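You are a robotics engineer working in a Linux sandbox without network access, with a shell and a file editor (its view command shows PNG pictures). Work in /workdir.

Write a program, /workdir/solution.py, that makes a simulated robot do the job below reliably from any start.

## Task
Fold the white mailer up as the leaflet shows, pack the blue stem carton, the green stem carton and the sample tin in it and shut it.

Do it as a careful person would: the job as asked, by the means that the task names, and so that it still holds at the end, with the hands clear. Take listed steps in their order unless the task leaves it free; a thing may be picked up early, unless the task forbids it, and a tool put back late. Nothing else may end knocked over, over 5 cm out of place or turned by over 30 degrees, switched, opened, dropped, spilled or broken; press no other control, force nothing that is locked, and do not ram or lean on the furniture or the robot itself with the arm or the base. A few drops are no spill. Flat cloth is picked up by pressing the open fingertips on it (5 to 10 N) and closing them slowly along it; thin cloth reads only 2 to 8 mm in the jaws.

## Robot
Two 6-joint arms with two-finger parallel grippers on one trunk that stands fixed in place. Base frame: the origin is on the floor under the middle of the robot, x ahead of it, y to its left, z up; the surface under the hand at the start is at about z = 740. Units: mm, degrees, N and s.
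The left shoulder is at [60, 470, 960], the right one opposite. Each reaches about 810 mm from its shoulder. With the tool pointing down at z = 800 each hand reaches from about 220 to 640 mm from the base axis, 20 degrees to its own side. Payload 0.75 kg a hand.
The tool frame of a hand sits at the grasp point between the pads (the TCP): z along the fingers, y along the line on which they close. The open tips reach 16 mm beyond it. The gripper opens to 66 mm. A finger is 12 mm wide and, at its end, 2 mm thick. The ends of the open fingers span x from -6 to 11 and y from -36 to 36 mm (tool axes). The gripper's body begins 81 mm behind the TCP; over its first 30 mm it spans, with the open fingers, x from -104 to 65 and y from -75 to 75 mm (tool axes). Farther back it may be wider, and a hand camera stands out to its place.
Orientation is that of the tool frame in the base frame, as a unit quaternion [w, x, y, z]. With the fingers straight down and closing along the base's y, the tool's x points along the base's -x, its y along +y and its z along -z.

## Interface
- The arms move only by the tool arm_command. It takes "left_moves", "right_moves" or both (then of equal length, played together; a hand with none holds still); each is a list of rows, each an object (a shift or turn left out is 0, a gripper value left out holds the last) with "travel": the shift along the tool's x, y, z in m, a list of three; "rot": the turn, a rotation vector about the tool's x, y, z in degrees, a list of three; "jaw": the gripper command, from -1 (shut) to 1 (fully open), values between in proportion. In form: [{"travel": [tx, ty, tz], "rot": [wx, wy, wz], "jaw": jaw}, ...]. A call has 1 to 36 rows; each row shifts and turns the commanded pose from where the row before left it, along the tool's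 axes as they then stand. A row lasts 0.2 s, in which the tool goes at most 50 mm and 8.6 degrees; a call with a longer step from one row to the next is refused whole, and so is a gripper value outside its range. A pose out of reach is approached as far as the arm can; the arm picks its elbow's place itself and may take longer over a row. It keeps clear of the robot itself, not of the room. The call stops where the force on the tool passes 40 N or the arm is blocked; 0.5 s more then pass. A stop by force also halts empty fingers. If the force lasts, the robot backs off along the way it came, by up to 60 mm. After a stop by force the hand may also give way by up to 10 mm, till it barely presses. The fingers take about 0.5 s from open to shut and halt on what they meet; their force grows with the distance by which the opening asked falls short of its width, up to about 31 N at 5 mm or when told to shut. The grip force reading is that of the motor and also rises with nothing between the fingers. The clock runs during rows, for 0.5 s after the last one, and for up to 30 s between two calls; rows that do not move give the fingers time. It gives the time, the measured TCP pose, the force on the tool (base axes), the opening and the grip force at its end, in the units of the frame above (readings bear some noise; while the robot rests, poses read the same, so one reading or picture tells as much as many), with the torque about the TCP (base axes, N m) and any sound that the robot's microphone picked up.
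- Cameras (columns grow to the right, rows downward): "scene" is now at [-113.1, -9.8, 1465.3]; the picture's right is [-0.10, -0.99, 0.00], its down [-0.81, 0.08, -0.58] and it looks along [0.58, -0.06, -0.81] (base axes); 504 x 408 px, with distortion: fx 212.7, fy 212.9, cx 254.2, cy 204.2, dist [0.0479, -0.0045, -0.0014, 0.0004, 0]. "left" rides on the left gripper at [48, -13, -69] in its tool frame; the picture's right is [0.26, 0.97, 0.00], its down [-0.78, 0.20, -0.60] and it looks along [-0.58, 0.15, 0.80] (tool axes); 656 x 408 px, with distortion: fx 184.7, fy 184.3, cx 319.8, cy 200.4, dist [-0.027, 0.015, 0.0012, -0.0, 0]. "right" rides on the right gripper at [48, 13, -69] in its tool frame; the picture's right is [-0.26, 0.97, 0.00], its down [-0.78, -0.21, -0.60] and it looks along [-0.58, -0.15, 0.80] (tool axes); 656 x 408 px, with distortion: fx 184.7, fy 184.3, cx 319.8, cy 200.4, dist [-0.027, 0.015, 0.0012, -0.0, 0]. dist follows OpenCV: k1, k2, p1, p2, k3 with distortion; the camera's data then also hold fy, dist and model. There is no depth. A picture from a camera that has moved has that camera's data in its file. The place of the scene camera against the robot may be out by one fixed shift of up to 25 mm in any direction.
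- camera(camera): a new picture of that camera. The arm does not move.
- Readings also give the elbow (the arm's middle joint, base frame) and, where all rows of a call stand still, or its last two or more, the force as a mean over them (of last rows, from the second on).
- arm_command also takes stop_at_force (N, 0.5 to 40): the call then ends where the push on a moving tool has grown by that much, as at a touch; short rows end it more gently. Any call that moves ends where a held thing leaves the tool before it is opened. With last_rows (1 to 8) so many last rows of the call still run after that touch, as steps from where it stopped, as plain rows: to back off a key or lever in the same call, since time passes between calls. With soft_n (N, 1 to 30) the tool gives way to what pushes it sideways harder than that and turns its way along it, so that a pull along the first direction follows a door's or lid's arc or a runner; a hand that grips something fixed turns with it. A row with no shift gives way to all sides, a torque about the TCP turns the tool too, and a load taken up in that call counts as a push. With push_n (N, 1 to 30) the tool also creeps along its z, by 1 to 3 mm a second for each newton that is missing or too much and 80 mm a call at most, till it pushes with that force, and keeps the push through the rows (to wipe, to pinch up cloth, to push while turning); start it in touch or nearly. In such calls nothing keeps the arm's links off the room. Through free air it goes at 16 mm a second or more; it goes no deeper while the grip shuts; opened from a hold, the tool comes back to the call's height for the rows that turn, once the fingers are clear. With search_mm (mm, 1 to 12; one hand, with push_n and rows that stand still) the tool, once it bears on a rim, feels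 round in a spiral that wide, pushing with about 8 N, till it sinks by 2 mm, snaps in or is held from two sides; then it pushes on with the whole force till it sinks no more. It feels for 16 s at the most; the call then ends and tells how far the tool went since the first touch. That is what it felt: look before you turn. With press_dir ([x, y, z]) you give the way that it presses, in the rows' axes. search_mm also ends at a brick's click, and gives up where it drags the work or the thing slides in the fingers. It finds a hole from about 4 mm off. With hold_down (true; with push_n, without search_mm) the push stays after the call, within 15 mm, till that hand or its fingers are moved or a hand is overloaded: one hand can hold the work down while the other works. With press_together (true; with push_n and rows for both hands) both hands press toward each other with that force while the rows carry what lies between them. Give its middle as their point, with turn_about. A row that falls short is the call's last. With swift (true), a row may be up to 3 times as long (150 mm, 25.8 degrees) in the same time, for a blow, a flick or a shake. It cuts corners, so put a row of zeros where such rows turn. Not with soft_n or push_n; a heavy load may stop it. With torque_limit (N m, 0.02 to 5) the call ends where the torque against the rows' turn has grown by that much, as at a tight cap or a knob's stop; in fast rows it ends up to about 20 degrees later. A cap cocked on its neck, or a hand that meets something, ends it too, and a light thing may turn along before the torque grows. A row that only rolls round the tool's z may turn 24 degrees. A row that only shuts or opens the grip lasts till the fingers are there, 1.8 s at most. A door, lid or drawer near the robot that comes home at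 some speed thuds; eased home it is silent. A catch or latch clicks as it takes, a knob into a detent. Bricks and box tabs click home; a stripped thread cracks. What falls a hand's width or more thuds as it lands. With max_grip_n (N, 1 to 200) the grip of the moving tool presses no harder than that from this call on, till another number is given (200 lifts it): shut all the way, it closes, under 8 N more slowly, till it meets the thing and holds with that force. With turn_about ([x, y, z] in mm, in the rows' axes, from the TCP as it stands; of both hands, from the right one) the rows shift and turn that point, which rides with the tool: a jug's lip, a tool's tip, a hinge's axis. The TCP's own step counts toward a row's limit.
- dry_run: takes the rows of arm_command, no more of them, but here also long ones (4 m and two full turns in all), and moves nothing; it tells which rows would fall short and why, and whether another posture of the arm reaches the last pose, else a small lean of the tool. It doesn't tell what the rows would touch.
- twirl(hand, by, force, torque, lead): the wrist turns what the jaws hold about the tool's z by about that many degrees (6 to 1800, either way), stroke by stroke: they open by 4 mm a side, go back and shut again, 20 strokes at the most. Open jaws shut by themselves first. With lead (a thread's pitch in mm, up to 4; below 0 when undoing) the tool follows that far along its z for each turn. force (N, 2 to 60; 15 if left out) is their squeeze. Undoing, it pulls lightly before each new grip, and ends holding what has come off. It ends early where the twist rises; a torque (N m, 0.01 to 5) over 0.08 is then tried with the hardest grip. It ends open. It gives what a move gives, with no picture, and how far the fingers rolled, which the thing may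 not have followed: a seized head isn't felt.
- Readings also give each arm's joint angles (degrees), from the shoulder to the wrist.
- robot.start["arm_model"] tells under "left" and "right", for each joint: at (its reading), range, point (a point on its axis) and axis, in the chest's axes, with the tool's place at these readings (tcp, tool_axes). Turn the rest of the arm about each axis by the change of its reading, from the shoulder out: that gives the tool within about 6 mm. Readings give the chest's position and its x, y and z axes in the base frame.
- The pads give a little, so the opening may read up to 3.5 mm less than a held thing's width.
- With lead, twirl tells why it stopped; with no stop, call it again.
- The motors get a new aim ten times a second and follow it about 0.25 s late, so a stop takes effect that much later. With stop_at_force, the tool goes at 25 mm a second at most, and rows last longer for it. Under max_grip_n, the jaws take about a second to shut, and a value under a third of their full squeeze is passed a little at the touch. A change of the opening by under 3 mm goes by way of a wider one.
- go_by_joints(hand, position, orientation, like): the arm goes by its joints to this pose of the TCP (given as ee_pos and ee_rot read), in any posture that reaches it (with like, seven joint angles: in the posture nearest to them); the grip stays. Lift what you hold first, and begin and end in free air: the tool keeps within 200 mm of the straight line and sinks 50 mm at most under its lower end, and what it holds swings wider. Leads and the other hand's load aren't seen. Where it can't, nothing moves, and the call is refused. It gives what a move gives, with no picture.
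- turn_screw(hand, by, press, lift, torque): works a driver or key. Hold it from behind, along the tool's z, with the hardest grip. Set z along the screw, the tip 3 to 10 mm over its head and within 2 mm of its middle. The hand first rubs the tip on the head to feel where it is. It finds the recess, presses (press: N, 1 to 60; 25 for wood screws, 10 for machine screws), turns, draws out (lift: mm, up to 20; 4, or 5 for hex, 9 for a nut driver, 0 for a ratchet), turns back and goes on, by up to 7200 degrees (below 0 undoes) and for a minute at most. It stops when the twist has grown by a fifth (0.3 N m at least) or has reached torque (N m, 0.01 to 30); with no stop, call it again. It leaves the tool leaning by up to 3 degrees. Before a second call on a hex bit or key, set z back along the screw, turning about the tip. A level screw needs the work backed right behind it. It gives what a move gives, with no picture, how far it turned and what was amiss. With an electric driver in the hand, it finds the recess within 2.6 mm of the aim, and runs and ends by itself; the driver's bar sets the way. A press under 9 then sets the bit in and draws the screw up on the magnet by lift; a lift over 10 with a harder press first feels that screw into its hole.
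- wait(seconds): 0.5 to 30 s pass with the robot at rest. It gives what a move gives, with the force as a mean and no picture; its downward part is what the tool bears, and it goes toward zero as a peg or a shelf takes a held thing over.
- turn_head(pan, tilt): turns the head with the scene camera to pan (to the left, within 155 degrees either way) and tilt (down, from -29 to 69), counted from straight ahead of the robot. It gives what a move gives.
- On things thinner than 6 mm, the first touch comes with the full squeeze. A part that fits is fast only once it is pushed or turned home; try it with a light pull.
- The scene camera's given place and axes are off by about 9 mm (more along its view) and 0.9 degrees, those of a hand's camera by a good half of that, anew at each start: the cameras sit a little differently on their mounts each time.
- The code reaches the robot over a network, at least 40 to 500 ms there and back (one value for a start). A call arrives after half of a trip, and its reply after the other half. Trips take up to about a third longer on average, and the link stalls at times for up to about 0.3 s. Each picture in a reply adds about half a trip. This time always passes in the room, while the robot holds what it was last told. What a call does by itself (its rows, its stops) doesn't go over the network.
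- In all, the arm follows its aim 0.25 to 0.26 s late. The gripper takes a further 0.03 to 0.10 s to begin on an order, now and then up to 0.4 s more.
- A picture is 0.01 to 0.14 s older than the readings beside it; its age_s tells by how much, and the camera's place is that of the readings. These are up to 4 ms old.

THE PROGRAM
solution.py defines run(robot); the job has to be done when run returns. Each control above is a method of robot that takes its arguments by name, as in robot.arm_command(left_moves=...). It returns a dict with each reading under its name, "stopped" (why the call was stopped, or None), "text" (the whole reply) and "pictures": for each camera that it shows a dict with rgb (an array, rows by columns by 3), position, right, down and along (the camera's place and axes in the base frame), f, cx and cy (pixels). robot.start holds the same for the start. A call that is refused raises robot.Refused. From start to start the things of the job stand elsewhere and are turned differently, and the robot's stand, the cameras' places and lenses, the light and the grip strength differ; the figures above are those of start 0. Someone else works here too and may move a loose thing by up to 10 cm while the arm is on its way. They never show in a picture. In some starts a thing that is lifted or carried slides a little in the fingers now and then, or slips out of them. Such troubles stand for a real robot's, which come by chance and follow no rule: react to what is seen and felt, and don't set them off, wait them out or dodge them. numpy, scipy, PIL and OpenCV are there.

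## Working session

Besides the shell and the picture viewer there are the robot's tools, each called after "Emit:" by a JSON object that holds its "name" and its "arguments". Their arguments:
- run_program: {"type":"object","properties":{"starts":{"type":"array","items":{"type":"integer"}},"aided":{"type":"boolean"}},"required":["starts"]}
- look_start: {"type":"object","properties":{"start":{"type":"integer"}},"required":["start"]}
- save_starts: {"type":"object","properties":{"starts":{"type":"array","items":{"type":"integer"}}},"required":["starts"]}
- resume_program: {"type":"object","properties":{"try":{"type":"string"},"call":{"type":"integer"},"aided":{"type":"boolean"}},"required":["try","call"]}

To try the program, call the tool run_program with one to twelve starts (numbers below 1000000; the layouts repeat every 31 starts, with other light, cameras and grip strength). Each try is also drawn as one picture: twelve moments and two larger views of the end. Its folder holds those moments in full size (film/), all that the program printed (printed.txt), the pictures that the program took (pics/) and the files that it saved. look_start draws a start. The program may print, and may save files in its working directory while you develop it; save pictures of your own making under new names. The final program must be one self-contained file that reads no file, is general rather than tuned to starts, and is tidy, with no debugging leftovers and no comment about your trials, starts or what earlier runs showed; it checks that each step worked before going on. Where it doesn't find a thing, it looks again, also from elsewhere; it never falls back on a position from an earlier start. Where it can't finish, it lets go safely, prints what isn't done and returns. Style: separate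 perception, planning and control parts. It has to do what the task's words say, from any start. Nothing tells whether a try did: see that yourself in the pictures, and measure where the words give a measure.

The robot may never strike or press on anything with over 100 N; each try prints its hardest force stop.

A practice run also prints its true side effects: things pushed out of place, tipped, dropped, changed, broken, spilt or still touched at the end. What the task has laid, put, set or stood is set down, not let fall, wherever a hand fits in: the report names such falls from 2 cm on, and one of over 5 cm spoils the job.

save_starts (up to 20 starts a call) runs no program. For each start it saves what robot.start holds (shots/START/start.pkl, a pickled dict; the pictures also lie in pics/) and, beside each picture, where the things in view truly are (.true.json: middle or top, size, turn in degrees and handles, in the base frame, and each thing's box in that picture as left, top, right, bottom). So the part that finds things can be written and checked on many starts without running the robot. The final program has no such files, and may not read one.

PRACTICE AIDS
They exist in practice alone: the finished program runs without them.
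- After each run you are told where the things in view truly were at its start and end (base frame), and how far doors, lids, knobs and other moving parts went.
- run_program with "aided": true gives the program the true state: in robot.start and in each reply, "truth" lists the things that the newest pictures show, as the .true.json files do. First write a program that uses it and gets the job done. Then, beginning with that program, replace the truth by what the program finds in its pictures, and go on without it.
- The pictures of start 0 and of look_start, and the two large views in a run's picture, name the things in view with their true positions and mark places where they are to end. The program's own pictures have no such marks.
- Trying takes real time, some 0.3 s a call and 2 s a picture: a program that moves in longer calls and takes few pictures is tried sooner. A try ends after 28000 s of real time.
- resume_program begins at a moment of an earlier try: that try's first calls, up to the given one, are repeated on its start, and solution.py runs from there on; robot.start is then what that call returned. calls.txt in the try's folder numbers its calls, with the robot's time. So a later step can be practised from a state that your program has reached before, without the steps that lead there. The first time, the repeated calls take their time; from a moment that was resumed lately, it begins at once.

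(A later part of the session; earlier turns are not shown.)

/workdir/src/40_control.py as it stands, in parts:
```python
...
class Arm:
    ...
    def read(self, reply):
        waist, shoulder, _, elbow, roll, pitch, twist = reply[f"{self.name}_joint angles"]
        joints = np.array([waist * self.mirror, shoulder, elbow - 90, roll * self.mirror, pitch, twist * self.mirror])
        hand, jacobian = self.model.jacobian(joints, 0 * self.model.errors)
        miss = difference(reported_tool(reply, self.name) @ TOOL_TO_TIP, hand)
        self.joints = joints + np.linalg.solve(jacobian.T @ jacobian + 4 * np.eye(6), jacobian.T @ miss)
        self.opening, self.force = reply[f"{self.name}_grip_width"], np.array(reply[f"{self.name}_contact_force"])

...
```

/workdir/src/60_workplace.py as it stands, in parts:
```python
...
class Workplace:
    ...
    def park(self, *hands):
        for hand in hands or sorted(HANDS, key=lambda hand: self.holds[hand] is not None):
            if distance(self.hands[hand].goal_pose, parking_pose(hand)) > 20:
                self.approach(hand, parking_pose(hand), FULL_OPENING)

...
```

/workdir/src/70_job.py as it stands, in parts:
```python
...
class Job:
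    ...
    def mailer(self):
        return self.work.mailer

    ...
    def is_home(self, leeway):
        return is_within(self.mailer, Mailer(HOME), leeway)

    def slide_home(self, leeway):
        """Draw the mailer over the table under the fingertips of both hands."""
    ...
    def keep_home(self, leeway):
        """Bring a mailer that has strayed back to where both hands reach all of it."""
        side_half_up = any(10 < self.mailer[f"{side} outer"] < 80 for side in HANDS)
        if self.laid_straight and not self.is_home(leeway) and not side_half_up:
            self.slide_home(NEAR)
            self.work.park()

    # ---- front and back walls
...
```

```bash
cd /workdir && cat solution.py && cat dev/dv.py && ls && ls runs 2>/dev/null | tail -12
```

```text
import sys; sys.path.insert(0,'/workdir/dev')
import dv; from dv import *
def run(robot):
    dv.EXTRA=True
    go(robot,ck=(),attempts=4)
"""dev harness: loads src/*.py as module `sol`, logs calls, keeps checkpoints"""
import traceback,sys,glob,types,pickle,os,time,numpy as np
np.set_printoptions(suppress=True,linewidth=200,precision=2)
sol=types.ModuleType('sol');sys.modules['sol']=sol
for f in sorted(glob.glob(os.environ.get('SRC','/workdir/src')+'/*.py')): exec(compile(open(f).read(),f,'exec'),sol.__dict__)
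globals().update({k:v for k,v in sol.__dict__.items() if not k.startswith('__')})
def load(p):
    out=[];f=open(p,'rb')
    while True:
        try: out.append(pickle.load(f))
        except EOFError: return out
class Log:
    def __init__(s,robot,n=0):
        s.r=robot; s.start=robot.start; s.Refused=robot.Refused; s.f=open('log.pkl','wb'); pickle.dump(('start',{},robot.start),s.f); s.last=robot.start; s.n=n; s.truth={}; s.w=None; s.fresh=set(); s.seen=set()
    def note(s,name,**k):
        pickle.dump(('note',dict(name=name,n=s.n,**k),None),s.f); s.f.flush()
    def __getattr__(s,n):
        def f(**k):
            r=getattr(s.r,n)(**k); s.n+=1; pickle.dump((n,dict(k,n=s.n),r),s.f); s.f.flush()
            if 'left_ee_pos' in r: s.last=r
            if r.get('stopped'): P('STOP',s.n,r['stopped'][:95])
            for l in r['text'].split('\n'):
                if n!='camera' and not l.startswith(('time','left_','right_','chest','head ','stop','left joints','right joints')): P('  >>',s.n,l)
            if r.get('truth'):
                s.fresh={t['name'] for t in r['truth']}; s.seen|=s.fresh; s.truth.update({t['name']:t for t in r['truth']})
            return r
        return f
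_out=None
def P(*a):
    global _out
    if _out is None: _out=open('out.txt','w')
    def f(x):
        if isinstance(x,dict): return '{'+', '.join(f'{short(k)} {v:.1f}' if isinstance(v,(float,int)) else f'{k} {v}' for k,v in x.items() if not isinstance(v,(float,int)) or abs(v)>.25)+'}'
        if isinstance(x,float): return f'{x:.2f}'
        return x
    print(*map(f,a),file=_out,flush=True)
def short(k): return k.replace('left ','L').replace('right ','R').replace('front ear','fe').replace('back ear','be')
TN={'front':'front wall','back':'back wall','lid':'lid','tuck':'tuck flap'}
for s_ in HANDS: TN.update({f'{s_} front ear':f'{s_} front ear',f'{s_} back ear':f'{s_} back ear',f'{s_} wing':f'{s_} lid wing',f'{s_} outer':f'{s_} outer wall',f'{s_} top':f'{s_} wall top',f'{s_} inner':f'{s_} inner wall'})
def true_state(T,only=None):
    m={}
    if 'white mailer' in T:
        t=T['white mailer'];m.update(x=t['centre'][0],y=t['centre'][1],yaw=t['yaw'],dz=t['centre'][2]-741.5 if t['centre'][2]>742 else 0,tilt=t['tilt'])
    for k,n in TN.items():
        n='white mailer '+n
        if n in T and (only is None or n in only): m[k]=T[n]['now']
    return m
def tell(w,label=''):
    r=w.robot;P(r.n,label,'t',r.last['time'],true_state(r.truth,r.fresh))
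    r.note('state',label=label,truth=true_state(r.truth),mailer=dict(w.mailer or {}),arms={h:(a.model,a.joints,a.opening) for h,a in w.hands.arms.items()})
def tips(w,*hs):
    B=inverse(w.mailer.frame)
    for h in hs or HANDS: P('    ',h,'tip',(B@w.hands[h].pose)[:3,3].round(1),'goal',(B@w.hands[h].goal_pose)[:3,3].round(1),'F',(B[:3,:3]@w.robot.last[h+'_contact_force']).round(),'w',w.hands[h].opening)
def save(job,label=''):
    w=job.work; r=w.robot;w.robot=w.hands.robot=None; t=job.troubles; job.troubles=None
    pickle.dump((job,r.n,r.truth,label),open(f'ck_{r.n}.pkl','wb'));w.robot=w.hands.robot=r; job.troubles=t
def begin(robot,ck=None):
    sol.print=P
    if not ck: return sol.Job(Log(robot)),None
    job,n,T,label=pickle.load(open(glob.glob(f'/workdir/runs/{ck[0]}*/ck_{ck[1]}.pkl')[0],'rb')); w=job.work; w.robot=w.hands.robot=Log(robot,n);w.robot.truth=T
    job.troubles=StepFailed,robot.Refused
    if 'left_ee_pos' in robot.start:
        for a in w.hands.arms.values(): a.read(robot.start)
    return job,label
def go(robot,ck=None,until=None,attempts=None):
    job,label=begin(robot,ck); steps=list(job.steps()); r=job.work.robot; t0=time.time()
    if attempts: sol.ATTEMPTS=attempts
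    while label and steps[0][0]!=label: steps.pop(0)
    try:
        for what,done,action,*args in steps:
            if until and until in what: save(job,what); P('#',r.n,'UNTIL',what); return job
            def check():
                ok=done()
                if not ok: save(job,what); P('#',r.n,what,f't{r.last.get("time",0):.0f} real{time.time()-t0:.0f}')
                return ok
            job.do(what,check,action,*args)
        job.free_hands(); P('#',r.n,'ALL DONE',f't{r.last.get("time",0):.0f} real{time.time()-t0:.0f}')
    except Exception as e:
        P('#',r.n,'EXC',repr(e),[f'{os.path.basename(t.filename)}:{t.lineno}' for t in traceback.extract_tb(e.__traceback__)])
    return job
_recover=sol.Job.recover
def recover(self):
    P('  at',[f'{t.name}:{t.lineno}' for t in traceback.extract_tb(sys.exc_info()[2]) if 'src' in t.filename]); _recover(self)
sol.Job.recover=recover
_view=sol.Workplace.view
def view(self,camera,*a,**k):
    v=_view(self,camera,*a,**k);r=self.robot
    r.note('view',cam=camera,camera=v.camera,spread=v.spread,truth=true_state(r.truth),fresh=true_state(r.truth,r.fresh),mailer=dict(self.mailer or {}),arms={h:(a.model,a.joints,a.opening) for h,a in self.hands.arms.items()});return v
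sol.Workplace.view=view

_take=sol.Hands.take
def take(self,reply):
    r=_take(self,reply)
    if hasattr(self.robot,'note'): self.robot.note('servo',truth=true_state(self.robot.truth),d={h:(a.goal.copy(),a.aim.copy(),a.way.copy(),a.joints.copy(),a.push.copy(),a.opening) for h,a in self.arms.items()})
    return r
sol.Hands.take=take

# ---- clearance helpers
from scipy.spatial import ConvexHull
def planes(b): return np.unique(ConvexHull(b).equations.round(5),axis=0)
def sdf(b,p): e=planes(b); return (p@e[:,:3].T+e[:,3]).max(1)
def dense(b,n=7):
    s=np.linspace(0,1,n)[:,None,None,None]; return (s*b[:,None]+(1-s)*b[None]).reshape(-1,3)
PP={}
for i_,(n_,p_) in enumerate(PANELS.items()):
    lo,hi=p_.outline.min(0),p_.outline.max(0); g=cuboid(np.arange(lo[0],hi[0],3),np.arange(lo[1],hi[1],3),[0])
    PP[n_]=np.r_[g[p_.outside_by(g)<0],EDGES.points[EDGES.panel==i_]]
BN=['f-','f+','r-','r+','rail','wrist','mount','cam','fore','upper']
PLATFORM=cuboid((-300,200),(-700,700),(600,833))
def clear(w,state,mailer=None,lim=8):
    """state {hand:(pose,opening)}"""
    out=[];bl={}
    for h in HANDS:
        a=w.hands[h]
        if h in state:
            j=a.model.posture(state[h][0])
            if j is None: out.append(f'{h} UNREACHABLE'); continue
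            if a.model.margin(j)<8 or abs(j[4])<12: out.append(f'{h} joints {j.round()}')
            bl[h]=a.model.blocks(j,state[h][1])
        else: bl[h]=a.model.blocks(a.joints,a.opening)
    for h in bl:
        if h not in state: continue
        for n,b in zip(BN[:9],bl[h]):
            if n[0]!='f' or n=='fore':
                if b[:,2].min()-TABLE_Z<lim: out.append(f'{h[0]}.{n}-table {b[:,2].min()-TABLE_Z:.0f}')
            d=sdf(PLATFORM,dense(b)).min()
            if d<lim+8: out.append(f'{h[0]}.{n}-platform {d:.0f}')
            for pn,f in (mailer or w.mailer).panel_frames().items():
                d=sdf(b,apply(f,PP[pn])).min()-1.5
                if d<(lim if n[:2] not in('f-','f+') else 2): out.append(f'{h[0]}.{n}-{short(pn)} {d:.0f}')
    if len(bl)==2:
        d=min((min(sdf(a,dense(b)).min(),sdf(b,dense(a)).min()),m,n) for m,a in zip(BN[:9],bl['left']) for n,b in zip(BN[:9],bl['right']))
        if d[0]<25: out.append(f'l.{d[1]}-r.{d[2]} {d[0]:.0f}')
    return '; '.join(out)
def truth(w,*names):
    t=true_state(w.robot.truth,w.robot.fresh); return {short(k):t.get(k,'?') for k in names}
def mir(h,T): return T if h=='right' else np.diag((-1,1,1,1.))@T@np.diag((1,-1,1,1.))
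def fin(p,R,op,toward): return pose(np.array(p,float)-R[:,1]*np.sign(R[:,1]@toward)*op/2-R[:,0]*np.clip(R[:,0]@toward*30,-1,1)*4.9,R)
def ftip(w,h,toward):
    T=inverse(w.mailer.frame)@w.hands[h].pose; return (T[:3,3]+T[:3,1]*np.sign(T[:3,1]@toward)*w.hands[h].opening/2+T[:3,0]*np.clip(T[:3,0]@toward*10,-1,1)*4.9).round(1)
def sync(w):
    t=true_state(w.robot.truth); w.mailer=w.mailer.changed({k:v for k,v in t.items() if k in CREASES})
_route=sol.Surroundings.route
def route(self,target,opening,detours):
    r=_route(self,target,opening,detours); s=self.shortfall(r,opening)
    if s>4: P('  !! route short',self.arm.name,round(s),len(r))
    return r
sol.Surroundings.route=route
_spot=sol.Workplace.spot
def spot(self,hand,thing,*a):
    ok=_spot(self,hand,thing,*a); t=self.robot.truth.get(thing.name); p=thing.place
    P(self.robot.n,'spot',thing.name[0],f'{p[0,3]:.0f},{p[1,3]:.0f},{wrapped(bearing(p[:3,0]),180):.0f}' if ok else 'NONE',*([f'true {t["centre"][0]:.0f},{t["centre"][1]:.0f},{wrapped(t["yaw"],180):.0f} z{t["centre"][2]:.0f}'+(f' TILT {t["tilt"]}' if t['tilt'] else '')] if t else []))
    return ok
sol.Workplace.spot=spot
_look=sol.Workplace.look
def look(self,*cams,**k):
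    r=self.robot; before=dict(self.mailer); r.seen=set(); f=_look(self,*cams,**k); t=true_state(r.truth,r.seen); M=self.mailer
    r.note('look',before=before,kw=k,after=dict(M)); ex=k.get('expect') or {}
    P(r.n,f'look {f.agreement:.2f} @{M["x"]:.0f},{M["y"]:.0f},{M["yaw"]:.1f}',*([f'err {M["x"]-t["x"]:.0f},{M["y"]-t["y"]:.0f},{M["yaw"]-t["yaw"]:.0f}'+(f' TILT {t["tilt"]}' if t['tilt'] else '')] if 'x' in t else []),
      *[f'{short(n)} {M[n]:.0f}'+('' if f.confirms(n) else '?')+(f'(TRUE {t[n]:.0f})' if abs(t.get(n,M[n])-M[n])>3 else '') for n in CREASES if n in ex or abs(t.get(n,M[n])-M[n])>3 or abs(M[n]-before[n])>3])
    return f
sol.Workplace.look=look
_play=sol.Hands.play
def play(self,joint_paths,*a,**k):
    msg=set()
    for h,p in joint_paths.items():
        p=np.array([self[h].goal]+list(p))
        if abs(np.diff(p,axis=0)).max()>14: msg.add(f'{h} joint step {abs(np.diff(p,axis=0)).max(0).round()} pitch {abs(p[:,4]).min():.0f}')
        if p[:,2].min()<-56: msg.add(f'{h} far {p[:,2].min():.0f}')
    if msg: P('  !!',self.robot.n+1,*msg)
    return _play(self,joint_paths,*a,**k)
sol.Hands.play=play

_sh=sol.Job.slide_home
def slide_home_(self,l):
    if self.laid_straight: P('  RECENTRE',self.work.robot.n,{k:self.mailer[k] for k in HOME})
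    _sh(self,l)
sol.Job.slide_home=slide_home_

EXTRA=False
def extra(w,hand,expect):
    """dev: also look from the high viewpoint, without using the result"""
    M=w.mailer; c=next(iter(expect))
    if distance(w.hands[hand].goal_pose,viewpoint(M,hand,True))<15: return
    w.stand_back(hand,True); P('  extra',c)
    try: w.look(hand,'scene',expect=expect)
    except StepFailed: P('  extra FAILED')
    w.mailer=M
_in=sol.Workplace.inspect; _af=sol.Workplace.inspect_from_afar
def in_(w,hand,expect):
    _in(w,hand,expect)
    if EXTRA: extra(w,hand,expect)
def af_(w,hand,expect,*a):
    _af(w,hand,expect,*a)
    if EXTRA: extra(w,hand,expect)
sol.Workplace.inspect=in_; sol.Workplace.inspect_from_afar=af_
build.py
ck
dev
final.py
o
old
pics
r
runs
s
shots
solution.py
src
start0
summ.py
083_start158
083_start159
083_start160
083_start161
084_start162
084_start163
084_start164
084_start165
084_start166
084_start167
084_start168
084_start169
```

```bash
cd /workdir && python3 - <<'E'
p='src/70_job.py'
s=open(p).read()
old='''        side_half_up = any(10 < self.mailer[f"{side} outer"] < 80 for side in HANDS)
        if self.laid_straight and not self.is_home(leeway) and not side_half_up:
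            self.slide_home(NEAR)
            self.work.park()
'''
new='''        if not self.laid_straight or self.is_home(leeway):
            return
        side_half_up = any(10 < self.mailer[f"{side} outer"] < 80 for side in HANDS)
        if not side_half_up:
            self.slide_home(NEAR)
            self.work.park()
'''
assert old in s
open(p,'w').write(s.replace(old,new))
E
cat src/70_job.py
```

```text
# ======================================================================
# The job: its steps
# ======================================================================


class Job:
    """The steps of the leaflet; each is repeated until the cameras show that it has worked."""

    def __init__(self, robot):
        self.work = Workplace(robot)
        self.hands = self.work.hands
        self.troubles = StepFailed, robot.Refused
        self.locked = set()
        self.laid_straight = self.lid_pressed = False

    @property
    def mailer(self):
        return self.work.mailer

    def steps(self):
        """What each step is for, the test of it, and the action with its arguments."""
        def folded(name, angle):
            return lambda: self.mailer[name] >= angle

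        def packed(thing):
            return lambda: thing.place is not None and lies_clear_inside(self.mailer, thing)

        work = self.work
        yield "find the mailer", lambda: work.calibrated, work.calibrate
        for thing in work.things:
            yield f"put the {thing.name} aside", partial(self.is_aside, thing), self.put_aside, thing
        yield "lay the blank straight", lambda: self.laid_straight, self.lay_straight
        for wall in ("back", "front"):
            yield f"raise the {wall} wall", folded(wall, 37), self.raise_wall, wall
        for wall in ("back", "front"):
            yield f"stand the {wall} wall up", folded(wall, 84), self.crease_wall, wall
        for side in ("right", "left"):
            for wall in ("back", "front"):
                yield f"fold the {side} {wall} ear in", folded(f"{side} {wall} ear", 72), self.fold_ear, side, wall
            yield f"lock the {side} side wall", partial(self.is_locked, side), self.close_side, side
        for thing in work.things:
            yield f"fetch the {thing.name} from behind the lid", partial(self.is_at_hand, thing), self.fetch, thing
        yield "bend the lid back", lambda: self.mailer["lid"] < -37, self.bend_lid_back
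        first, second, tin = work.things
        yield f"pack the {first.name}", packed(first), self.pack, first
        yield f"push the {first.name} to the back", partial(self.is_at_back, first), self.push_to_back, first
        for thing in (second, tin):
            yield f"pack the {thing.name}", packed(thing), self.pack, thing
        yield "crease the tuck flap", lambda: self.mailer["tuck"] > 58 and self.mailer["lid"] > -12, self.crease_tuck
        for side in HANDS:
            yield f"fold the {side} wing in", folded(f"{side} wing", 85), self.fold_wing, side
        yield "lower the lid", folded("lid", 40), self.lower_lid
        yield "tuck the flap in", folded("lid", 70), self.tuck_flap_in
        yield "press the lid home", self.is_shut, self.press_lid

    def do(self, what, is_done, action, *arguments):
        leeway = WORKABLE
        for _ in range(ATTEMPTS):
            if is_done():
                return
            try:
                self.keep_home(leeway)
                action(*arguments)
            except self.troubles as trouble:
                print(f"Trouble while trying to {what}: {trouble}")
                self.recover()
                leeway = NEAR
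        if not is_done():
            raise StepFailed(f"{ATTEMPTS} attempts were not enough")

    def free_hands(self):
        """Let go of everything and take the hands away."""
        for hand in sorted(HANDS, key=lambda hand: self.work.holds[hand] is not None):
            with contextlib.suppress(*self.troubles):
                self.work.let_go(hand)
                arm = self.hands[hand]
                if distance(arm.goal_pose, parking_pose(hand)) > 20:
                    self.hands.grip(hand, arm.opening + 10, max_grip_n=200)
                    self.work.back_off(hand, 70)
            with contextlib.suppress(*self.troubles):
                if self.mailer is not None:
                    self.work.park(hand)

    def recover(self):
        """After a mishap: take the hands away and look at the whole mailer afresh."""
        self.free_hands()
        if self.work.calibrated:
            with contextlib.suppress(*self.troubles):
                self.work.review([name for name in CREASES if not self.is_fixed(name)])

    def is_fixed(self, crease):
        if crease in WAY:
            return bool(self.locked)
        return crease.split()[0] in self.locked and "wing" not in crease

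    # ---- making room

    def is_aside(self, thing):
        return thing.place is not None and not is_in_the_way(self.mailer, thing.block())

    def put_aside(self, thing):
        work = self.work
        if thing.place is None:
            work.search(thing)
        if not self.is_aside(thing):
            hand = work.pick_up(thing)
            place = waiting_place(self.mailer, thing, work.blocks(thing))
            work.carry(hand, thing, lambda: place, thing.width + 20)

    def is_home(self, leeway):
        return is_within(self.mailer, Mailer(HOME), leeway)

    def slide_home(self, leeway):
        """Draw the mailer over the table under the fingertips of both hands."""
        def plan():
            return {hand: sliding_pose(self.mailer, hand, hands[hand].model) for hand in HANDS}

        work, hands = self.work, self.hands
        for _ in range(4):
            far = {hand: (shifted(spot, 45 * UP), opening) for hand, (spot, opening) in plan().items()
                   if np.linalg.norm(difference(hands[hand].goal_pose, shifted(spot, 45 * UP))) > 35}
            for hand in sorted(far, key=lambda hand: work.holds[hand] is None):
                work.approach(hand, *far[hand])
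            if far:
                work.look(*HANDS, "scene")
            spots = {hand: spot for hand, (spot, _) in plan().items()}
            motion = next_slide(self.mailer, work.blocks()).frame @ inverse(self.mailer.frame)
            hands.follow({hand: [shifted(spots[hand], 7 * UP)] for hand in HANDS})
            for hand in self.locked:
                hands.settle(hand, 1.5, 2)
            hands.follow({hand: [spots[hand]] for hand in HANDS}, pace=3, push=-9 * UP)
            hands.follow({hand: [motion @ spots[hand]] for hand in HANDS}, pace=6, push=-9 * UP)
            hands.follow({hand: [shifted(motion @ spots[hand], height * UP) for height in (15, 45)] for hand in HANDS})
            work.look(*HANDS, "scene")
            if self.is_home(leeway):
                return

    def lay_straight(self):
        self.slide_home(EXACT)
        self.laid_straight = self.is_home(EXACT)

    def keep_home(self, leeway):
        """Bring a mailer that has strayed back to where both hands reach all of it."""
        if not self.laid_straight or self.is_home(leeway):
            return
        side_half_up = any(10 < self.mailer[f"{side} outer"] < 80 for side in HANDS)
        if not side_half_up:
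            self.slide_home(NEAR)
            self.work.park()

    # ---- front and back walls

    def raise_wall(self, wall):
        """Curl a wall's ear up, slide a finger under it to the wall, and lift the wall."""
        work, hands, ear, way = self.work, self.hands, f"right {wall} ear", WAY[wall]
        work.hold_down("left", *{"back": ((5, 5), (27, -55, 125)), "front": ((10, 6), (37, 0, 180))}[wall], force=15.5)
        work.brace("left")
        for _ in range(4):
            if self.mailer[ear] < 6.5 and self.mailer[wall] < 10:
                work.lift_edge("right", ear, 38, 8)
                work.withdraw("right", 70)
                work.look("right", expect={ear: (-1, 15, 30)})
        if self.mailer[ear] < 6.5 and self.mailer[wall] < 10:
            return
        mailer, y, inward = self.mailer, WEDGE_Y[wall], -self.mailer.frame[:3, 0]
        work.approach("right", wedging(mailer, 145, way * 88, 40), FULL_OPENING)
        hands.move("right", wedging(mailer, 142, way * 88, 8))
        hands.move("right", wedging(mailer, 141, way * 88, 1.5), pace=3)
        hands.settle("right", 1.5)
        hands.move("right", wedging(mailer, 122, way * 90, 2), pace=4)
        if (hands["right"].goal_pose - hands["right"].pose)[:3, 3] @ inward < 8:
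            hands.move("right", wedging(mailer, 100, y, 2.5), wedging(mailer, 80, y, 2.5), wedging(mailer, 73, y, 3),
                       pace=4, push=[0 * UP, 0 * UP, 2 * UP + 4 * inward])
            x = np.clip((inverse(mailer.frame) @ hands["right"].pose)[0, 3] + 14, 72, 78)
            angles = angles_between(15, 100)
            pushes = [folding_force(mailer.changed({wall: angle}), wall, wall, (x, y)) + (x - 72) * inward
                      for angle in angles]
            hands.move("right", *[prying(mailer, wall, angle, x) for angle in angles], pace=3, push=pushes)
            hands.rest(SETTING_TIME)
            hands.move("right", *[prying(mailer, wall, angle, 72) for angle in angles_between(100, 45)], pace=6)
        work.back_off("right", 90)
        work.inspect("right", {wall: (-1, 50, 75), ear: (-1, 16, 35)})

    def crease_wall(self, wall):
        """Lay a wall nearly flat on the floor, so that it springs back to upright."""
        work, hands = self.work, self.hands
        work.hold_down("left", (145, 0), (40, 0, 180), height=60)
        stroke = wall_stroke(self.mailer, wall)
        if wall == "back":
            path, pushes = laying_back_wall(self.mailer)
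            work.approach("right", shifted(path[0], 60 * self.mailer.frame[:3, 0] + 30 * UP), 0)
            hands.move("right", path[0])
            hands.move("right", *path, pace=7, push=pushes)
            self.flatten(stroke)
            hands.move("right", *path[::-1][:6], pace=15)
            work.back_off("right", 60)
        else:
            start = stroke.pose(self.mailer[wall] - 8)
            work.approach("right", shifted(start, 100 * UP), 0)
            hands.move("right", start)
            work.push_round(stroke, self.mailer[wall], 140, pace=3)
            work.ease_off(stroke, self.flatten(stroke), 80)
            work.withdraw("right", 110)
        other = "front" if wall == "back" else "back"
        expect = {wall: (30, 91, 110), other: (30, self.mailer[other], 105)}
        expect.update({f"{side} {wall} ear": (-55, -20, 25) for side in HANDS})
        work.inspect_from_afar("right", expect, HANDS)

    def flatten(self, stroke):
        """Press a wall down step by step, as its crease gives way; tell the angle last aimed at."""
        arm = self.hands[stroke.hand]
        for angle in (145, 148, 150, 152, 153, 154, 156, 158, 160):
            self.hands.move(stroke.hand, stroke.pose(angle), pace=1, push=-12 * UP)
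            if wall_angle(self.mailer, stroke.name, arm.pose) > 150:
                break
        self.hands.rest(SETTING_TIME)
        return angle

    # ---- ears and side walls

    def is_locked(self, side):
        return side in self.locked

    def hold_for_side(self, side):
        if self.is_locked(OTHER[side]):
            self.work.hold_by_side(OTHER[side])
        else:
            self.work.hold_down(OTHER[side], (52, -12), (26, -15, 90), 30, 170)

    def loose_walls(self):
        return {} if self.locked else {wall: (55, self.mailer[wall], 105) for wall in WAY}

    def fold_ear(self, side, wall):
        work, name = self.work, f"{side} {wall} ear"
        if work.holds[side] is not None:
            work.stand_back(side)
            ears = f"{side} front ear", f"{side} back ear"
            work.look(side, "scene", expect={ear: (-55, self.mailer[ear], 30) for ear in ears})
        self.hold_for_side(side)
        farthest = {"back": 141, "front": 150}[wall] + 5 * (self.mailer[name] > 40)
        work.crease(ear_stroke(self.mailer, side, wall), 14, farthest, 65)
        work.inspect(side, {name: (-45, 87, 115), **self.loose_walls()})

    def right_walls(self, side, least):
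        """Push the front and back walls upright where they lean outward."""
        work, mailer = self.work, self.mailer
        leaning_walls = [wall for wall in ("back", "front") if mailer[wall] < least]
        for wall in leaning_walls:
            start = righting(mailer, side, wall, mailer[wall], 8)
            work.approach(side, backed(start, 60), 0)
            self.hands.move(side, start)
            angles = angles_between(mailer[wall], UPRIGHT[wall])
            self.hands.move(side, *[righting(mailer, side, wall, angle) for angle in angles], pace=6)
            self.hands.rest(1)
            self.hands.move(side, righting(mailer, side, wall, 80, 8), backed(start, 60), pace=8)
            work.mailer = self.mailer.changed({wall: 89})
        if leaning_walls:
            work.stand_back(side)
            work.look(side, "scene", expect={wall: (60, self.mailer[wall], 105) for wall in WAY})

    def close_side(self, side):
        """Lift a side, roll its inner wall over the ears and rock it until its tabs click home."""
        work, outer = self.work, f"{side} outer"
        self.hold_for_side(side)
        self.right_walls(side, 86)
        work.brace(OTHER[side])
        for _ in range(3):
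            if self.mailer[outer] < 28:
                work.lift_edge(side, outer, 80, 7)
                outward = SIDE[side] * self.mailer.frame[:3, 0]
                self.hands.move(side, shifted(self.hands[side].goal_pose, 20 * UP + 70 * outward))
                work.inspect(side, {outer: (-1, 33, 65), **self.loose_walls()})
        if self.mailer[outer] >= 28:
            self.right_walls(side, 84)
            self.roll_side(side)
            self.lock_side(side)
            self.check_side(side)

    def roll_side(self, side):
        work, hands, mailer = self.work, self.hands, self.mailer
        hem = min(mailer[f"{side} top"] + mailer[f"{side} inner"], 135)
        poses, openings = zip(*standing_side_up(mailer, side, hem))
        work.approach(side, shifted(poses[0], 70 * UP), openings[0])
        hands.move(side, poses[0])
        hands.move(side, *poses[1:], pace=5, opening=openings[1:])
        hems = [angle for angle in range(30, 131, 20) if angle > hem + 10] + [150]
        poses, openings = zip(*[rolling(mailer, side, 90, angle) for angle in hems])
        hands.move(side, *poses, pace=3, opening=openings, push=[rolling_force(mailer, side, angle) for angle in hems])

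    def lock_side(self, side):
        hands, clicks = self.hands, self.hands.clicks
        hands.move(side, clamping_side(self.mailer, side, 76, 6), pace=3, opening=[30])
        hands.move(side, clamping_side(self.mailer, side, 85, 3), pace=1.5, opening=[0])
        hands.grip(side, 0)
        for tilt in (-5, 3, -5, 3, -6, 5, -7, 6):
            if hands.clicks < clicks + 2 and hands[side].opening < 27:
                hands.move(side, clamping_side(self.mailer, side, 85, tilt))
        hands.move(side, clamping_side(self.mailer, side, 85, 0))
        hands.close_gently(side, min(hands[side].opening + 22, FULL_OPENING))
        self.work.withdraw(side, 110)

    def check_side(self, side):
        """A side is locked if its tabs have clicked and it stays upright; otherwise it springs half open."""
        work, (outer, top, inner, wing) = self.work, (f"{side} {part}" for part in ("outer", "top", "inner", "wing"))
        if self.hands.clicks:
            work.mailer = self.mailer.changed({top: 81, inner: 98, f"{side} back ear": 90, f"{side} front ear": 90})
            work.inspect(side, {outer: (30, 90, 95)})
        if self.hands.clicks and self.mailer[outer] > 84:
            self.locked.add(side)
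            self.hands.clicks = 0
        else:
            work.mailer = self.mailer.changed({top: 48})
            expect = {outer: (30, 55, 95), inner: (0, 60, 105), wing: (-20, self.mailer[wing], 100)}
            work.inspect(side, {**expect, **self.loose_walls()})

    # ---- packing

    def is_at_hand(self, thing):
        return thing.place is not None and not is_behind_lid(self.mailer, thing)

    def fetch(self, thing):
        work = self.work
        if thing.place is None:
            work.search(thing)
        if not self.is_at_hand(thing):
            hand = work.pick_up(thing)
            place = place_beside(self.mailer, hand)
            work.carry(hand, thing, lambda: place, thing.width + 20)

    def bend_lid_back(self):
        """The upright lid would stand in the way of a hand that reaches to the floor."""
        self.work.hold_by_side("right")
        self.work.crease(lid_back_stroke(self.mailer, "left"), 8, -76, -32)
        self.work.inspect("left", {"lid": (-70, -46, 10)})

    def pack(self, thing):
        """The cartons go side by side on the floor, and the tin goes on top of them."""
        work = self.work
        if thing.place is None:
            work.search(thing)
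        work.park(OTHER[work.nearest_hand(thing.place[:3, 3])])
        hand = work.pick_up(thing)
        work.look("scene")
        first, second, _ = work.things
        if thing.is_round:
            x, y, _ = apply(inverse(self.mailer.frame), (first.place + second.place)[:3, 3] / 2)
            spot = np.clip(x, -20, 20), np.clip(y, 0, 8), HALF_THICK + first.height
        else:
            spot = 0, 2 if thing is first else -8, HALF_THICK
        work.carry(hand, thing, lambda: self.mailer.frame @ pose(spot), thing.width + 5)
        work.look(hand, "scene")

    def is_at_back(self, carton):
        return apply(inverse(self.mailer.frame), carton.block())[:, 1].mean() > FLOOR_Y - carton.width / 2 - 8

    def push_to_back(self, carton):
        """The push goes a little too far, since the carton drags the mailer along."""
        def at(y, z):
            return nudging(self.mailer, "left", (x, y, z))

        work, hands = self.work, self.hands
        corners = apply(inverse(self.mailer.frame), carton.block())
        x, near, far = corners[:, 0].mean(), max(corners[:, 1].min() - 8, -24), FLOOR_Y - carton.width + 1
        work.approach("left", at(near, 90), 0)
        hands.move("left", at(near, 30))
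        hands.settle("left", 1.5)
        hands.move("left", at(near, 10), at(far, 10), pace=4)
        hands.move("left", at(far - 8, 12), at(4, 100), pace=15)
        hands.grip("left", FULL_OPENING)
        work.look("left", "scene")
        work.spot("left", carton, self.mailer.frame[:3, 3], carton.place[2, 3])

    # ---- shutting

    def crease_tuck(self):
        """Pinch the tuck flap from the side, stand the lid up by it and fold it over."""
        work, hands = self.work, self.hands
        work.hold_by_front("right")
        mailer, lid, tuck = self.mailer, self.mailer["lid"], self.mailer["tuck"]
        work.approach("left", pinching_tuck(mailer, "left", lid, tuck, -30), 50)
        hands.move("left", pinching_tuck(mailer, "left", lid, tuck))
        hands.settle("left")
        hands.close_gently("left", 0)
        states = [(angle, tuck) for angle in angles_between(lid, 4)]
        states += [(4, angle) for angle in angles_between(tuck, 124)] + [(10, 124), (16, 124)]
        hands.move("left", *[pinching_tuck(mailer, "left", *state) for state in states], pace=5)
        hands.rest(SETTING_TIME)
        states = [(8, 124)] + [(1, angle) for angle in angles_between(124, 74)]
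        hands.move("left", *[pinching_tuck(mailer, "left", *state) for state in states], pace=6)
        hands.close_gently("left", 36)
        work.back_off("left", 80)
        work.inspect_from_afar("left", {"tuck": (-5, 72, 105), "lid": (-50, 0, 25), "left wing": (-25, -4, 100)})

    def fold_wing(self, side):
        work, name = self.work, f"{side} wing"
        work.stand_back(side)
        work.look(side, "scene", expect={name: (-25, self.mailer[name], self.mailer[name] + 25)})
        work.hold_by_front(OTHER[side])
        work.crease(wing_stroke(self.mailer, side), 16, 148 + 2 * (self.mailer[name] > 40), 60)
        work.inspect(side, {name: (-5, 88, 115), "lid": (-25, self.mailer["lid"], 25)})

    def lower_lid(self):
        self.work.hold_by_side("left", BESIDE_LID)
        self.work.crease(lid_down_stroke(self.mailer, "right"), 6, 78, 35)
        self.work.mailer = self.mailer.changed({"back": 89.5})
        self.work.inspect_from_afar("right", {"lid": (-15, 46, 70)})

    def tuck_flap_in(self):
        """Bend the tuck flap under the lid with one finger while the other presses the lid down."""
        work, hands = self.work, self.hands
        work.hold_by_side("left", BESIDE_LID)
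        mailer = self.mailer
        start = straddling(mailer, "right", mailer["lid"], mailer["tuck"], 34, 12)[0]
        work.approach("right", backed(start, 70), FULL_OPENING)
        hands.move("right", backed(start, 3))
        hands.settle("right")
        poses, openings, pushes = zip(*[straddling(mailer, "right", *state) for state in TUCKING])
        hands.move("right", *poses, pace=2.5, push=pushes, opening=openings)
        hands.move("right", *[pressing_lid(mailer, "right", angle) for angle in (72, 80, 86, 89)],
                   pace=2.5, push=np.outer((4, 5, 6, 7), -UP), opening=[LID_PRESS_OPENING] * 4)
        work.withdraw("right", 150)
        work.mailer = mailer.changed({"back": 90})
        work.inspect_from_afar("right", {"lid": (30, 88, 96), "tuck": (60, 90, 110)})

    def is_shut(self):
        return self.lid_pressed and self.mailer["back"] + self.mailer["lid"] > 177

    def press_lid(self):
        """Hold the lid down till its crease has taken, and draw it forward so that the flap wedges."""
        work, hands = self.work, self.hands
        work.hold_by_side("left", BESIDE_LID)
        mailer = self.mailer.changed({"back": 90})
        angles = angles_between(min(self.mailer["back"] + self.mailer["lid"] - 96, 80), 90)
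        work.approach("right", shifted(pressing_lid(mailer, "right", angles[0]), 40 * UP), LID_PRESS_OPENING)
        hands.move("right", pressing_lid(mailer, "right", angles[0]))
        hands.move("right", *[pressing_lid(mailer, "right", angle) for angle in angles],
                   pace=2.5, push=np.linspace(0 * UP, -10 * UP, len(angles)))
        hands.lean_on("right", -12 * UP - 6 * mailer.frame[:3, 1])
        hands.rest(25)
        hands.lean_on("right", -3 * UP - 2 * mailer.frame[:3, 1])
        work.withdraw("right", 120)
        work.stand_back("right")
        work.mailer = self.mailer.changed({"back": 90})
        work.inspect_from_afar("left", {"lid": (30, 90, 96), "tuck": (60, 89, 110)}, HANDS)
        self.lid_pressed = True


def run(robot):
    job = Job(robot)
    steps = list(job.steps())
    try:
        while steps:
            job.do(*steps[0])
            steps.pop(0)
        print("The mailer is folded, packed and shut.")
    except StepFailed as trouble:
        print(f"Stopped, since {trouble}. Not done: " + "; ".join(step[0] for step in steps) + ".")
    finally:
        job.free_hands()
```

```bash
cd /workdir && cat src/60_workplace.py
```

```text
# ======================================================================
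# The job: looking, moving about and holding
# ======================================================================


class Workplace:
    """The robot's hands and cameras, and what it knows of the mailer and the things."""

    def __init__(self, robot):
        self.robot = robot
        self.hands = Hands(robot)
        self.mailer, self.calibrated = None, False
        self.things = things_to_pack()
        self.holds = dict.fromkeys(HANDS)
        self.scene_step = np.zeros(6)

    # ---- looking

    def view(self, camera, spread=(0.5, 0.15)):
        picture = self.robot.camera(camera=camera)["pictures"][camera]
        if camera == "scene":
            view = View(picture, nudged(reported_camera(picture), self.scene_step), spread)
        else:
            view = View(picture, self.hands[camera].model.camera(self.hands[camera].joints), spread)
        for hand, arm in self.hands.arms.items():
            blocks = arm.model.blocks(arm.joints, arm.opening)
            view.hide(blocks[:4] if hand == camera else blocks)
        return view

    def sight_flat_blank(self):
        for pan, tilt in ((-10, 52), (5, 60), (-25, 45)):
            self.hands.take(self.robot.turn_head(pan=pan, tilt=tilt))
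            scene = self.view("scene", (9, 0.9))
            fit = find_flat_blank(scene)
            if fit.agreement > 0.7:
                return scene, fit.mailer
        raise StepFailed("the flat mailer is not to be seen")

    def survey(self, hand, calibration):
        """Look at the blank from all round with one hand's camera; tell how often it was seen well."""
        arm, views, seen = self.hands[hand], [], 0
        for target in survey_poses(arm.model, calibration.mailer):
            if arm.model.posture(target) is None:
                continue
            self.approach(hand, target, FULL_OPENING)
            views.append(self.view(hand, (10, 6 if seen < 3 else 2)))
            fit = locate_camera(views[-1], calibration.mailer)
            if fit.agreement > 0.85 and fit.found.sum() > 100:
                calibration.add_sighting(hand, arm.joints, fit)
                calibration.solve()
                seen += 1
        calibration.add_mount(hand, *locate_fingers(views, arm.model.camera_mount, arm.opening))
        self.park(hand)
        return seen

    def calibrate(self):
        """Learn the errors of the arms and the cameras from the flat blank."""
        for hand in HANDS:
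            self.hands.restart_at(hand, parking_pose(hand))
        for _ in range(3):
            scene, blank = self.sight_flat_blank()
            self.mailer = blank
            calibration = Calibration({hand: self.hands[hand].model for hand in HANDS}, blank)
            seen = [self.survey(hand, calibration) for hand in ("right", "left")]
            has_stayed = distance(self.sight_flat_blank()[1].frame, blank.frame) < 4
            if min(seen) >= 6 and has_stayed and calibration.solve().max() < 2:
                self.mailer, self.calibrated = calibration.mailer, True
                self.scene_step = difference(locate_camera(scene, self.mailer).cameras[0], scene.reported)
                return
        raise StepFailed("the cameras do not agree on where the mailer lies")

    def look(self, *cameras, expect=None):
        """Update the mailer's model; `expect` gives the least, likely and greatest angle of changed creases."""
        expect = expect or {}
        guess = self.mailer.changed({name: likely for name, (_, likely, _) in expect.items()})
        ranges = {name: (least, greatest) for name, (least, _, greatest) in expect.items()}
        views = {camera: self.view(camera) for camera in cameras}
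        may_tip = ON_SIDE_WALL in self.holds.values()
        fit = refit_mailer(list(views.values()), guess, ranges, may_tip)
        if fit.agreement < 0.6:
            views = [views.get(camera) or self.view(camera) for camera in ("scene", *HANDS)]
            fit = best_refit(views, swayed(guess) + [search_mailer(views[0], guess, ranges)], ranges, may_tip)
        if fit.agreement < 0.42:
            fit = refit_mailer(views[:1], guess, ranges)  # from close by, small errors of the model count for too much
            if fit.agreement < 0.75:
                raise StepFailed("the mailer does not look as it should")
        unseen = [name for name in CREASES if not fit.confirms(name)]
        self.mailer = fit.mailer.changed({name: guess[name] for name in (*unseen, *TIPPING)})
        return fit

    def review(self, loose):
        """Look at the whole mailer afresh; the loose creases may stand anywhere."""
        with contextlib.suppress(StepFailed):
            self.look("scene")
        for hand in HANDS:
            self.approach(hand, shifted(viewpoint(self.mailer, hand), 30 * UP), FULL_OPENING)
        self.mailer, doubts = explain_changes([self.view(camera) for camera in (*HANDS, "scene")], self.mailer, loose)
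        self.look(*HANDS, "scene", expect={name: (ANY_FOLD[0], self.mailer[name], ANY_FOLD[1]) for name in doubts})

    def inspect(self, hand, expect):
        """See what a hand has done to the first crease named, if possible from where it stands."""
        self.hands.grip(hand, FULL_OPENING)
        if not self.look(hand, "scene", expect=expect).confirms(next(iter(expect))):
            self.inspect_from_afar(hand, expect, HANDS)

    def inspect_from_afar(self, hand, expect, cameras=None):
        """Take a hand from one viewpoint to the next until the first crease named shows."""
        crease = next(iter(expect))
        self.mailer = self.mailer.changed({name: likely for name, (_, likely, _) in expect.items()})
        for high, hands in ((False, cameras or [hand]), (True, [hand])):
            self.stand_back(hand, high)
            if self.look(*hands, "scene", expect=expect).confirms(crease):
                return
        raise StepFailed(f"the {crease} panel is not to be seen")

    def blocks(self, but=None):
        return [thing.block() for thing in self.things if thing is not but and thing.place is not None]

    def spot(self, hand, thing, around, floor):
        """Look for a thing near a point with a hand's camera."""
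        place = find_thing(self.view(hand), thing, around - 150, around + 150, floor, 1.0)
        thing.place = thing.place if place is None else place
        return place is not None

    def search(self, thing):
        """Look for a thing all over the table: with the scene camera, then with the hands' cameras."""
        self.park()
        thing.place = find_thing(self.view("scene"), thing, *TABLE_CORNERS, TABLE_Z, 2.0)
        for x, y in ((self.mailer["x"], self.mailer["y"]), *SEARCH_POINTS):
            if thing.place is None:
                point = np.array((x, y, TABLE_Z))
                hand = self.nearest_hand(point)
                place = pose(point + 110 * UP, turn(UP * bearing(point - self.hands[hand].model.shoulder)))
                self.approach(hand, grasp_pose(self.hands[hand].model, place), FULL_OPENING)
                self.spot(hand, thing, point, TABLE_Z)
                self.park()
        if thing.place is None:
            raise StepFailed(f"the {thing.name} is not to be seen")

    # ---- moving about

    def nearest_hand(self, point):
        return min(HANDS, key=lambda hand: np.linalg.norm(point - self.hands[hand].model.shoulder))

    def withdraw(self, hand, height):
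        here = self.hands[hand].goal_pose
        self.hands.move(hand, shifted(here, 10 * UP), pace=SLOW)
        self.hands.move(hand, shifted(here, max(11, TABLE_Z + height - here[2, 3]) * UP), pace=25)

    def back_off(self, hand, length):
        self.hands.move(hand, backed(self.hands[hand].goal_pose, length))

    def approach(self, hand, target, opening):
        """Go to a pose in free air, round whatever stands in the way."""
        self.let_go(hand)
        arm, frame = self.hands[hand], self.mailer.frame
        here, aside = arm.goal_pose, SIDE[hand] * frame[:3, 0]
        beside = frame @ pose((SIDE[hand] * 240, -30, 170), leaning(hand, 10, 0, 250))
        shifts = [60 * UP, 80 * aside + 40 * UP, 140 * UP, 170 * aside + 60 * UP]
        detours = [[shifted(here, shift), shifted(target, shift)] for shift in shifts] + [[beside]]
        endings = [], [shifted(target, 70 * UP)]
        detours += [[shifted(here, shift), beside] + ending for shift in shifts for ending in endings]
        surroundings = Surroundings(arm, self.hands[OTHER[hand]], self.mailer, self.blocks())
        self.hands.swing(hand, surroundings.route(target, opening, detours), opening)

    def line_up(self, hand, plan, height, opening=FULL_OPENING):
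        """Go above a pose that `plan` lays out on the mailer, and make sure that the mailer is still there."""
        for _ in range(3):
            target = plan()
            self.approach(hand, shifted(target, height * UP), opening)
            self.look(*[hand] + ["scene"] * (opening < FULL_OPENING))
            if distance(plan(), target) < 8:
                return plan()
        raise StepFailed("the mailer does not stay in its place")

    def stand_back(self, hand, high=False):
        self.approach(hand, viewpoint(self.mailer, hand, high), FULL_OPENING)

    def park(self, *hands):
        for hand in hands or sorted(HANDS, key=lambda hand: self.holds[hand] is not None):
            if distance(self.hands[hand].goal_pose, parking_pose(hand)) > 20:
                self.approach(hand, parking_pose(hand), FULL_OPENING)

    # ---- holding the mailer

    def is_holding(self, hand, hold):
        miss = difference(self.hands[hand].pose, self.hands[hand].goal_pose)[:3]
        return self.holds[hand] == hold and np.linalg.norm(miss) < 8 and abs(miss[2]) < 4.5

    def let_go(self, hand):
        hold, self.holds[hand] = self.holds[hand], None
        if hold == "front wall":
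            self.hands.lean_on(hand, np.zeros(3))
            self.hands.close_gently(hand, 24)
            right, back, _ = self.mailer.frame[:3, :3].T
            self.hands.move(hand, nudged(self.hands[hand].goal_pose, np.r_[4 * back + 35 * UP, 16 * right]))
        if hold is not None:
            self.withdraw(hand, 115)

    def hold_down(self, hand, spot, lean, opening=40, height=110, force=18):
        """Press the card on the table with both fingertips."""
        if not self.is_holding(hand, spot):
            rotation = leaning(hand, *lean)
            target = self.line_up(hand, lambda: pressing(self.mailer, hand, spot, rotation, opening), height, opening)
            self.holds[hand] = spot
            self.hands.move(hand, shifted(target, 8 * UP), pace=25)
            self.hands.move(hand, target, pace=3, push=-force * UP)

    def hold_by_side(self, hand, hold=ON_SIDE_WALL):
        """Press the mailer on the table by the top of a finished side wall."""
        for _ in range(3):
            if self.is_holding(hand, hold):
                return
            target = self.line_up(hand, lambda: pressing_side(self.mailer, hand, hold), 40, hold[2])
            self.holds[hand] = hold
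            self.hands.move(hand, shifted(target, 7 * UP))
            self.hands.settle(hand)
            self.hands.move(hand, target, pace=2)
            self.hands.lean_on(hand, -3 * SIDE[hand] * self.mailer.frame[:3, 0] - 25 * UP)
        if not self.is_holding(hand, hold):
            raise StepFailed(f"the {hand} hand slips off the side wall")

    def hold_by_front(self, hand):
        """Clamp the front wall and press the floor behind it on the table."""
        if not self.is_holding(hand, "front wall"):
            self.line_up(hand, lambda: astride_front(self.mailer, hand, WALL), 25, 34)
            above, halfway, target = (astride_front(self.mailer, hand, height) for height in (WALL + 8, 38, 0))
            self.holds[hand] = "front wall"
            self.hands.move(hand, above)
            self.hands.settle(hand, 2, 1)
            self.hands.move(hand, halfway, shifted(target, 6 * UP), pace=8, opening=[30, 20])
            self.hands.settle(hand)
            self.hands.close_gently(hand, 5)
            self.hands.move(hand, target, pace=2)
            self.hands.lean_on(hand, -22 * UP)
            self.hands.grip(hand, 0)
        if not self.is_holding(hand, "front wall"):
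            raise StepFailed(f"the {hand} hand did not get down astride the front wall")

    def brace(self, hand):
        """Let the holding hand lean against a push from the other side."""
        arm = self.hands[hand]
        self.hands.move(hand, arm.goal_pose, push=arm.push * UP - 3 * SIDE[hand] * self.mailer.frame[:3, 0])

    # ---- working the card

    def push_round(self, stroke, first, last, pace=4.0):
        angles = angles_between(first, last)
        self.hands.move(stroke.hand, *map(stroke.pose, angles), pace=pace, push=list(map(stroke.force, angles)))

    def ease_off(self, stroke, first, last):
        self.hands.move(stroke.hand, *map(stroke.pose, angles_between(first, last)), pace=6)

    def crease(self, stroke, lead, farthest, slack):
        """Fold a panel far enough and long enough for it to keep part of the fold."""
        first = self.mailer[stroke.name]
        start = stroke.pose(first + stroke.face * lead)
        self.approach(stroke.hand, backed(start, 65), 0)
        self.hands.move(stroke.hand, start)
        self.push_round(stroke, first, farthest)
        self.hands.rest(SETTING_TIME)
        self.ease_off(stroke, farthest, slack)
        self.back_off(stroke.hand, 80)

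    def lift_edge(self, hand, name, angle, press):
        """Carry the free edge of a flat panel upward on the pad of a finger that presses against it."""
        start = self.line_up(hand, lambda: at_edge(self.mailer, name, self.mailer[name], -3, FULL_OPENING), 80)
        opening = FULL_OPENING - 2 * (press + 3)
        self.hands.move(hand, shifted(start, 8 * UP), pace=20)
        self.hands.settle(hand, 2.5, 2)
        self.hands.move(hand, start, pace=2.5, push=-2 * UP)
        self.hands.close_gently(hand, opening)
        self.hands.move(hand, *edge_path(self.mailer, name, angle, press, opening), pace=2, push=UP)
        self.hands.grip(hand, FULL_OPENING)

    # ---- handling the things

    def grasp_for(self, hand, thing):
        return best_grasp(self.hands[hand].model, thing, obstacle_points(self.mailer, self.blocks(thing)))

    def pick_up(self, thing):
        """Take hold of a thing; give the hand that holds it."""
        for _ in range(ATTEMPTS):
            if thing.place is None:
                self.search(thing)
            expected = thing.place
            hand = self.nearest_hand(expected[:3, 3])
            self.approach(hand, shifted(self.grasp_for(hand, thing), 90 * UP), FULL_OPENING)
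            if not self.spot(hand, thing, expected[:3, 3], expected[2, 3]):
                thing.place = None
            elif distance(thing.place, expected) < 25:
                grasp = self.grasp_for(hand, thing)
                self.hands.move(hand, shifted(grasp, (thing.height + 8) * UP), opening=thing.width + 22)
                self.hands.settle(hand, 2)
                self.hands.move(hand, grasp, pace=SLOW)
                if distance(self.hands[hand].pose, grasp) < 7:
                    self.hands.settle(hand, 1.5, 1)
                    self.hands.grip(hand, 0, max_grip_n=15)
                    if self.has_hold_of(hand, thing):
                        thing.place = pose(thing.place[:3, 3], turn(UP * bearing(-grasp[:3, 0])))
                        return hand
                self.release(hand, thing.width + 22)
        raise StepFailed(f"the {thing.name} could not be picked up")

    def has_hold_of(self, hand, thing):
        return abs(self.hands[hand].opening - thing.width) < 5

    def release(self, hand, opening):
        self.hands.grip(hand, opening, max_grip_n=200)
        self.withdraw(hand, 100)

    def carry(self, hand, thing, plan, opening):
        """Carry the held thing to the place that `plan` gives and set it down; after a mishap, take it back."""
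        start, planned, thing.place = thing.place, plan(), None
        grip = inverse(start) @ self.hands[hand].goal_pose
        place = handier_way_round(self.hands[hand].model, start, planned, grip)
        way_back = [shifted(start @ grip, 10 * UP)]
        try:
            for waypoint in carrying_path(self.mailer, hand, start, place):
                self.hands.move(hand, waypoint @ grip)
                way_back.insert(0, waypoint @ grip)
                if not self.has_hold_of(hand, thing):
                    self.release(hand, FULL_OPENING)
                    return
            self.look("scene")
            if distance(plan(), planned) > 25:
                raise StepFailed("the mailer has moved")
            if distance(plan(), planned) > 4:
                above, place = (plan() @ inverse(planned) @ each for each in (way_back[0], place))
                self.hands.move(hand, above)
        except StepFailed:
            self.hands.move(hand, *way_back)
            self.set_down(hand, thing, start, grip, thing.width + 20)
            raise
        self.set_down(hand, thing, place, grip, opening)

    def set_down(self, hand, thing, place, grip, opening):
        """Lower the held thing till it bears, let go and see where it lies."""
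        self.hands.settle(hand, 1.5, 2)
        self.hands.move(hand, shifted(place @ grip, 7 * UP), pace=10)
        self.hands.move(hand, shifted(place @ grip, -2 * UP), pace=2.5, push=-UP)
        self.release(hand, opening)
        self.hands.grip(hand, FULL_OPENING)
        self.spot(hand, thing, place[:3, 3], place[2, 3])
```

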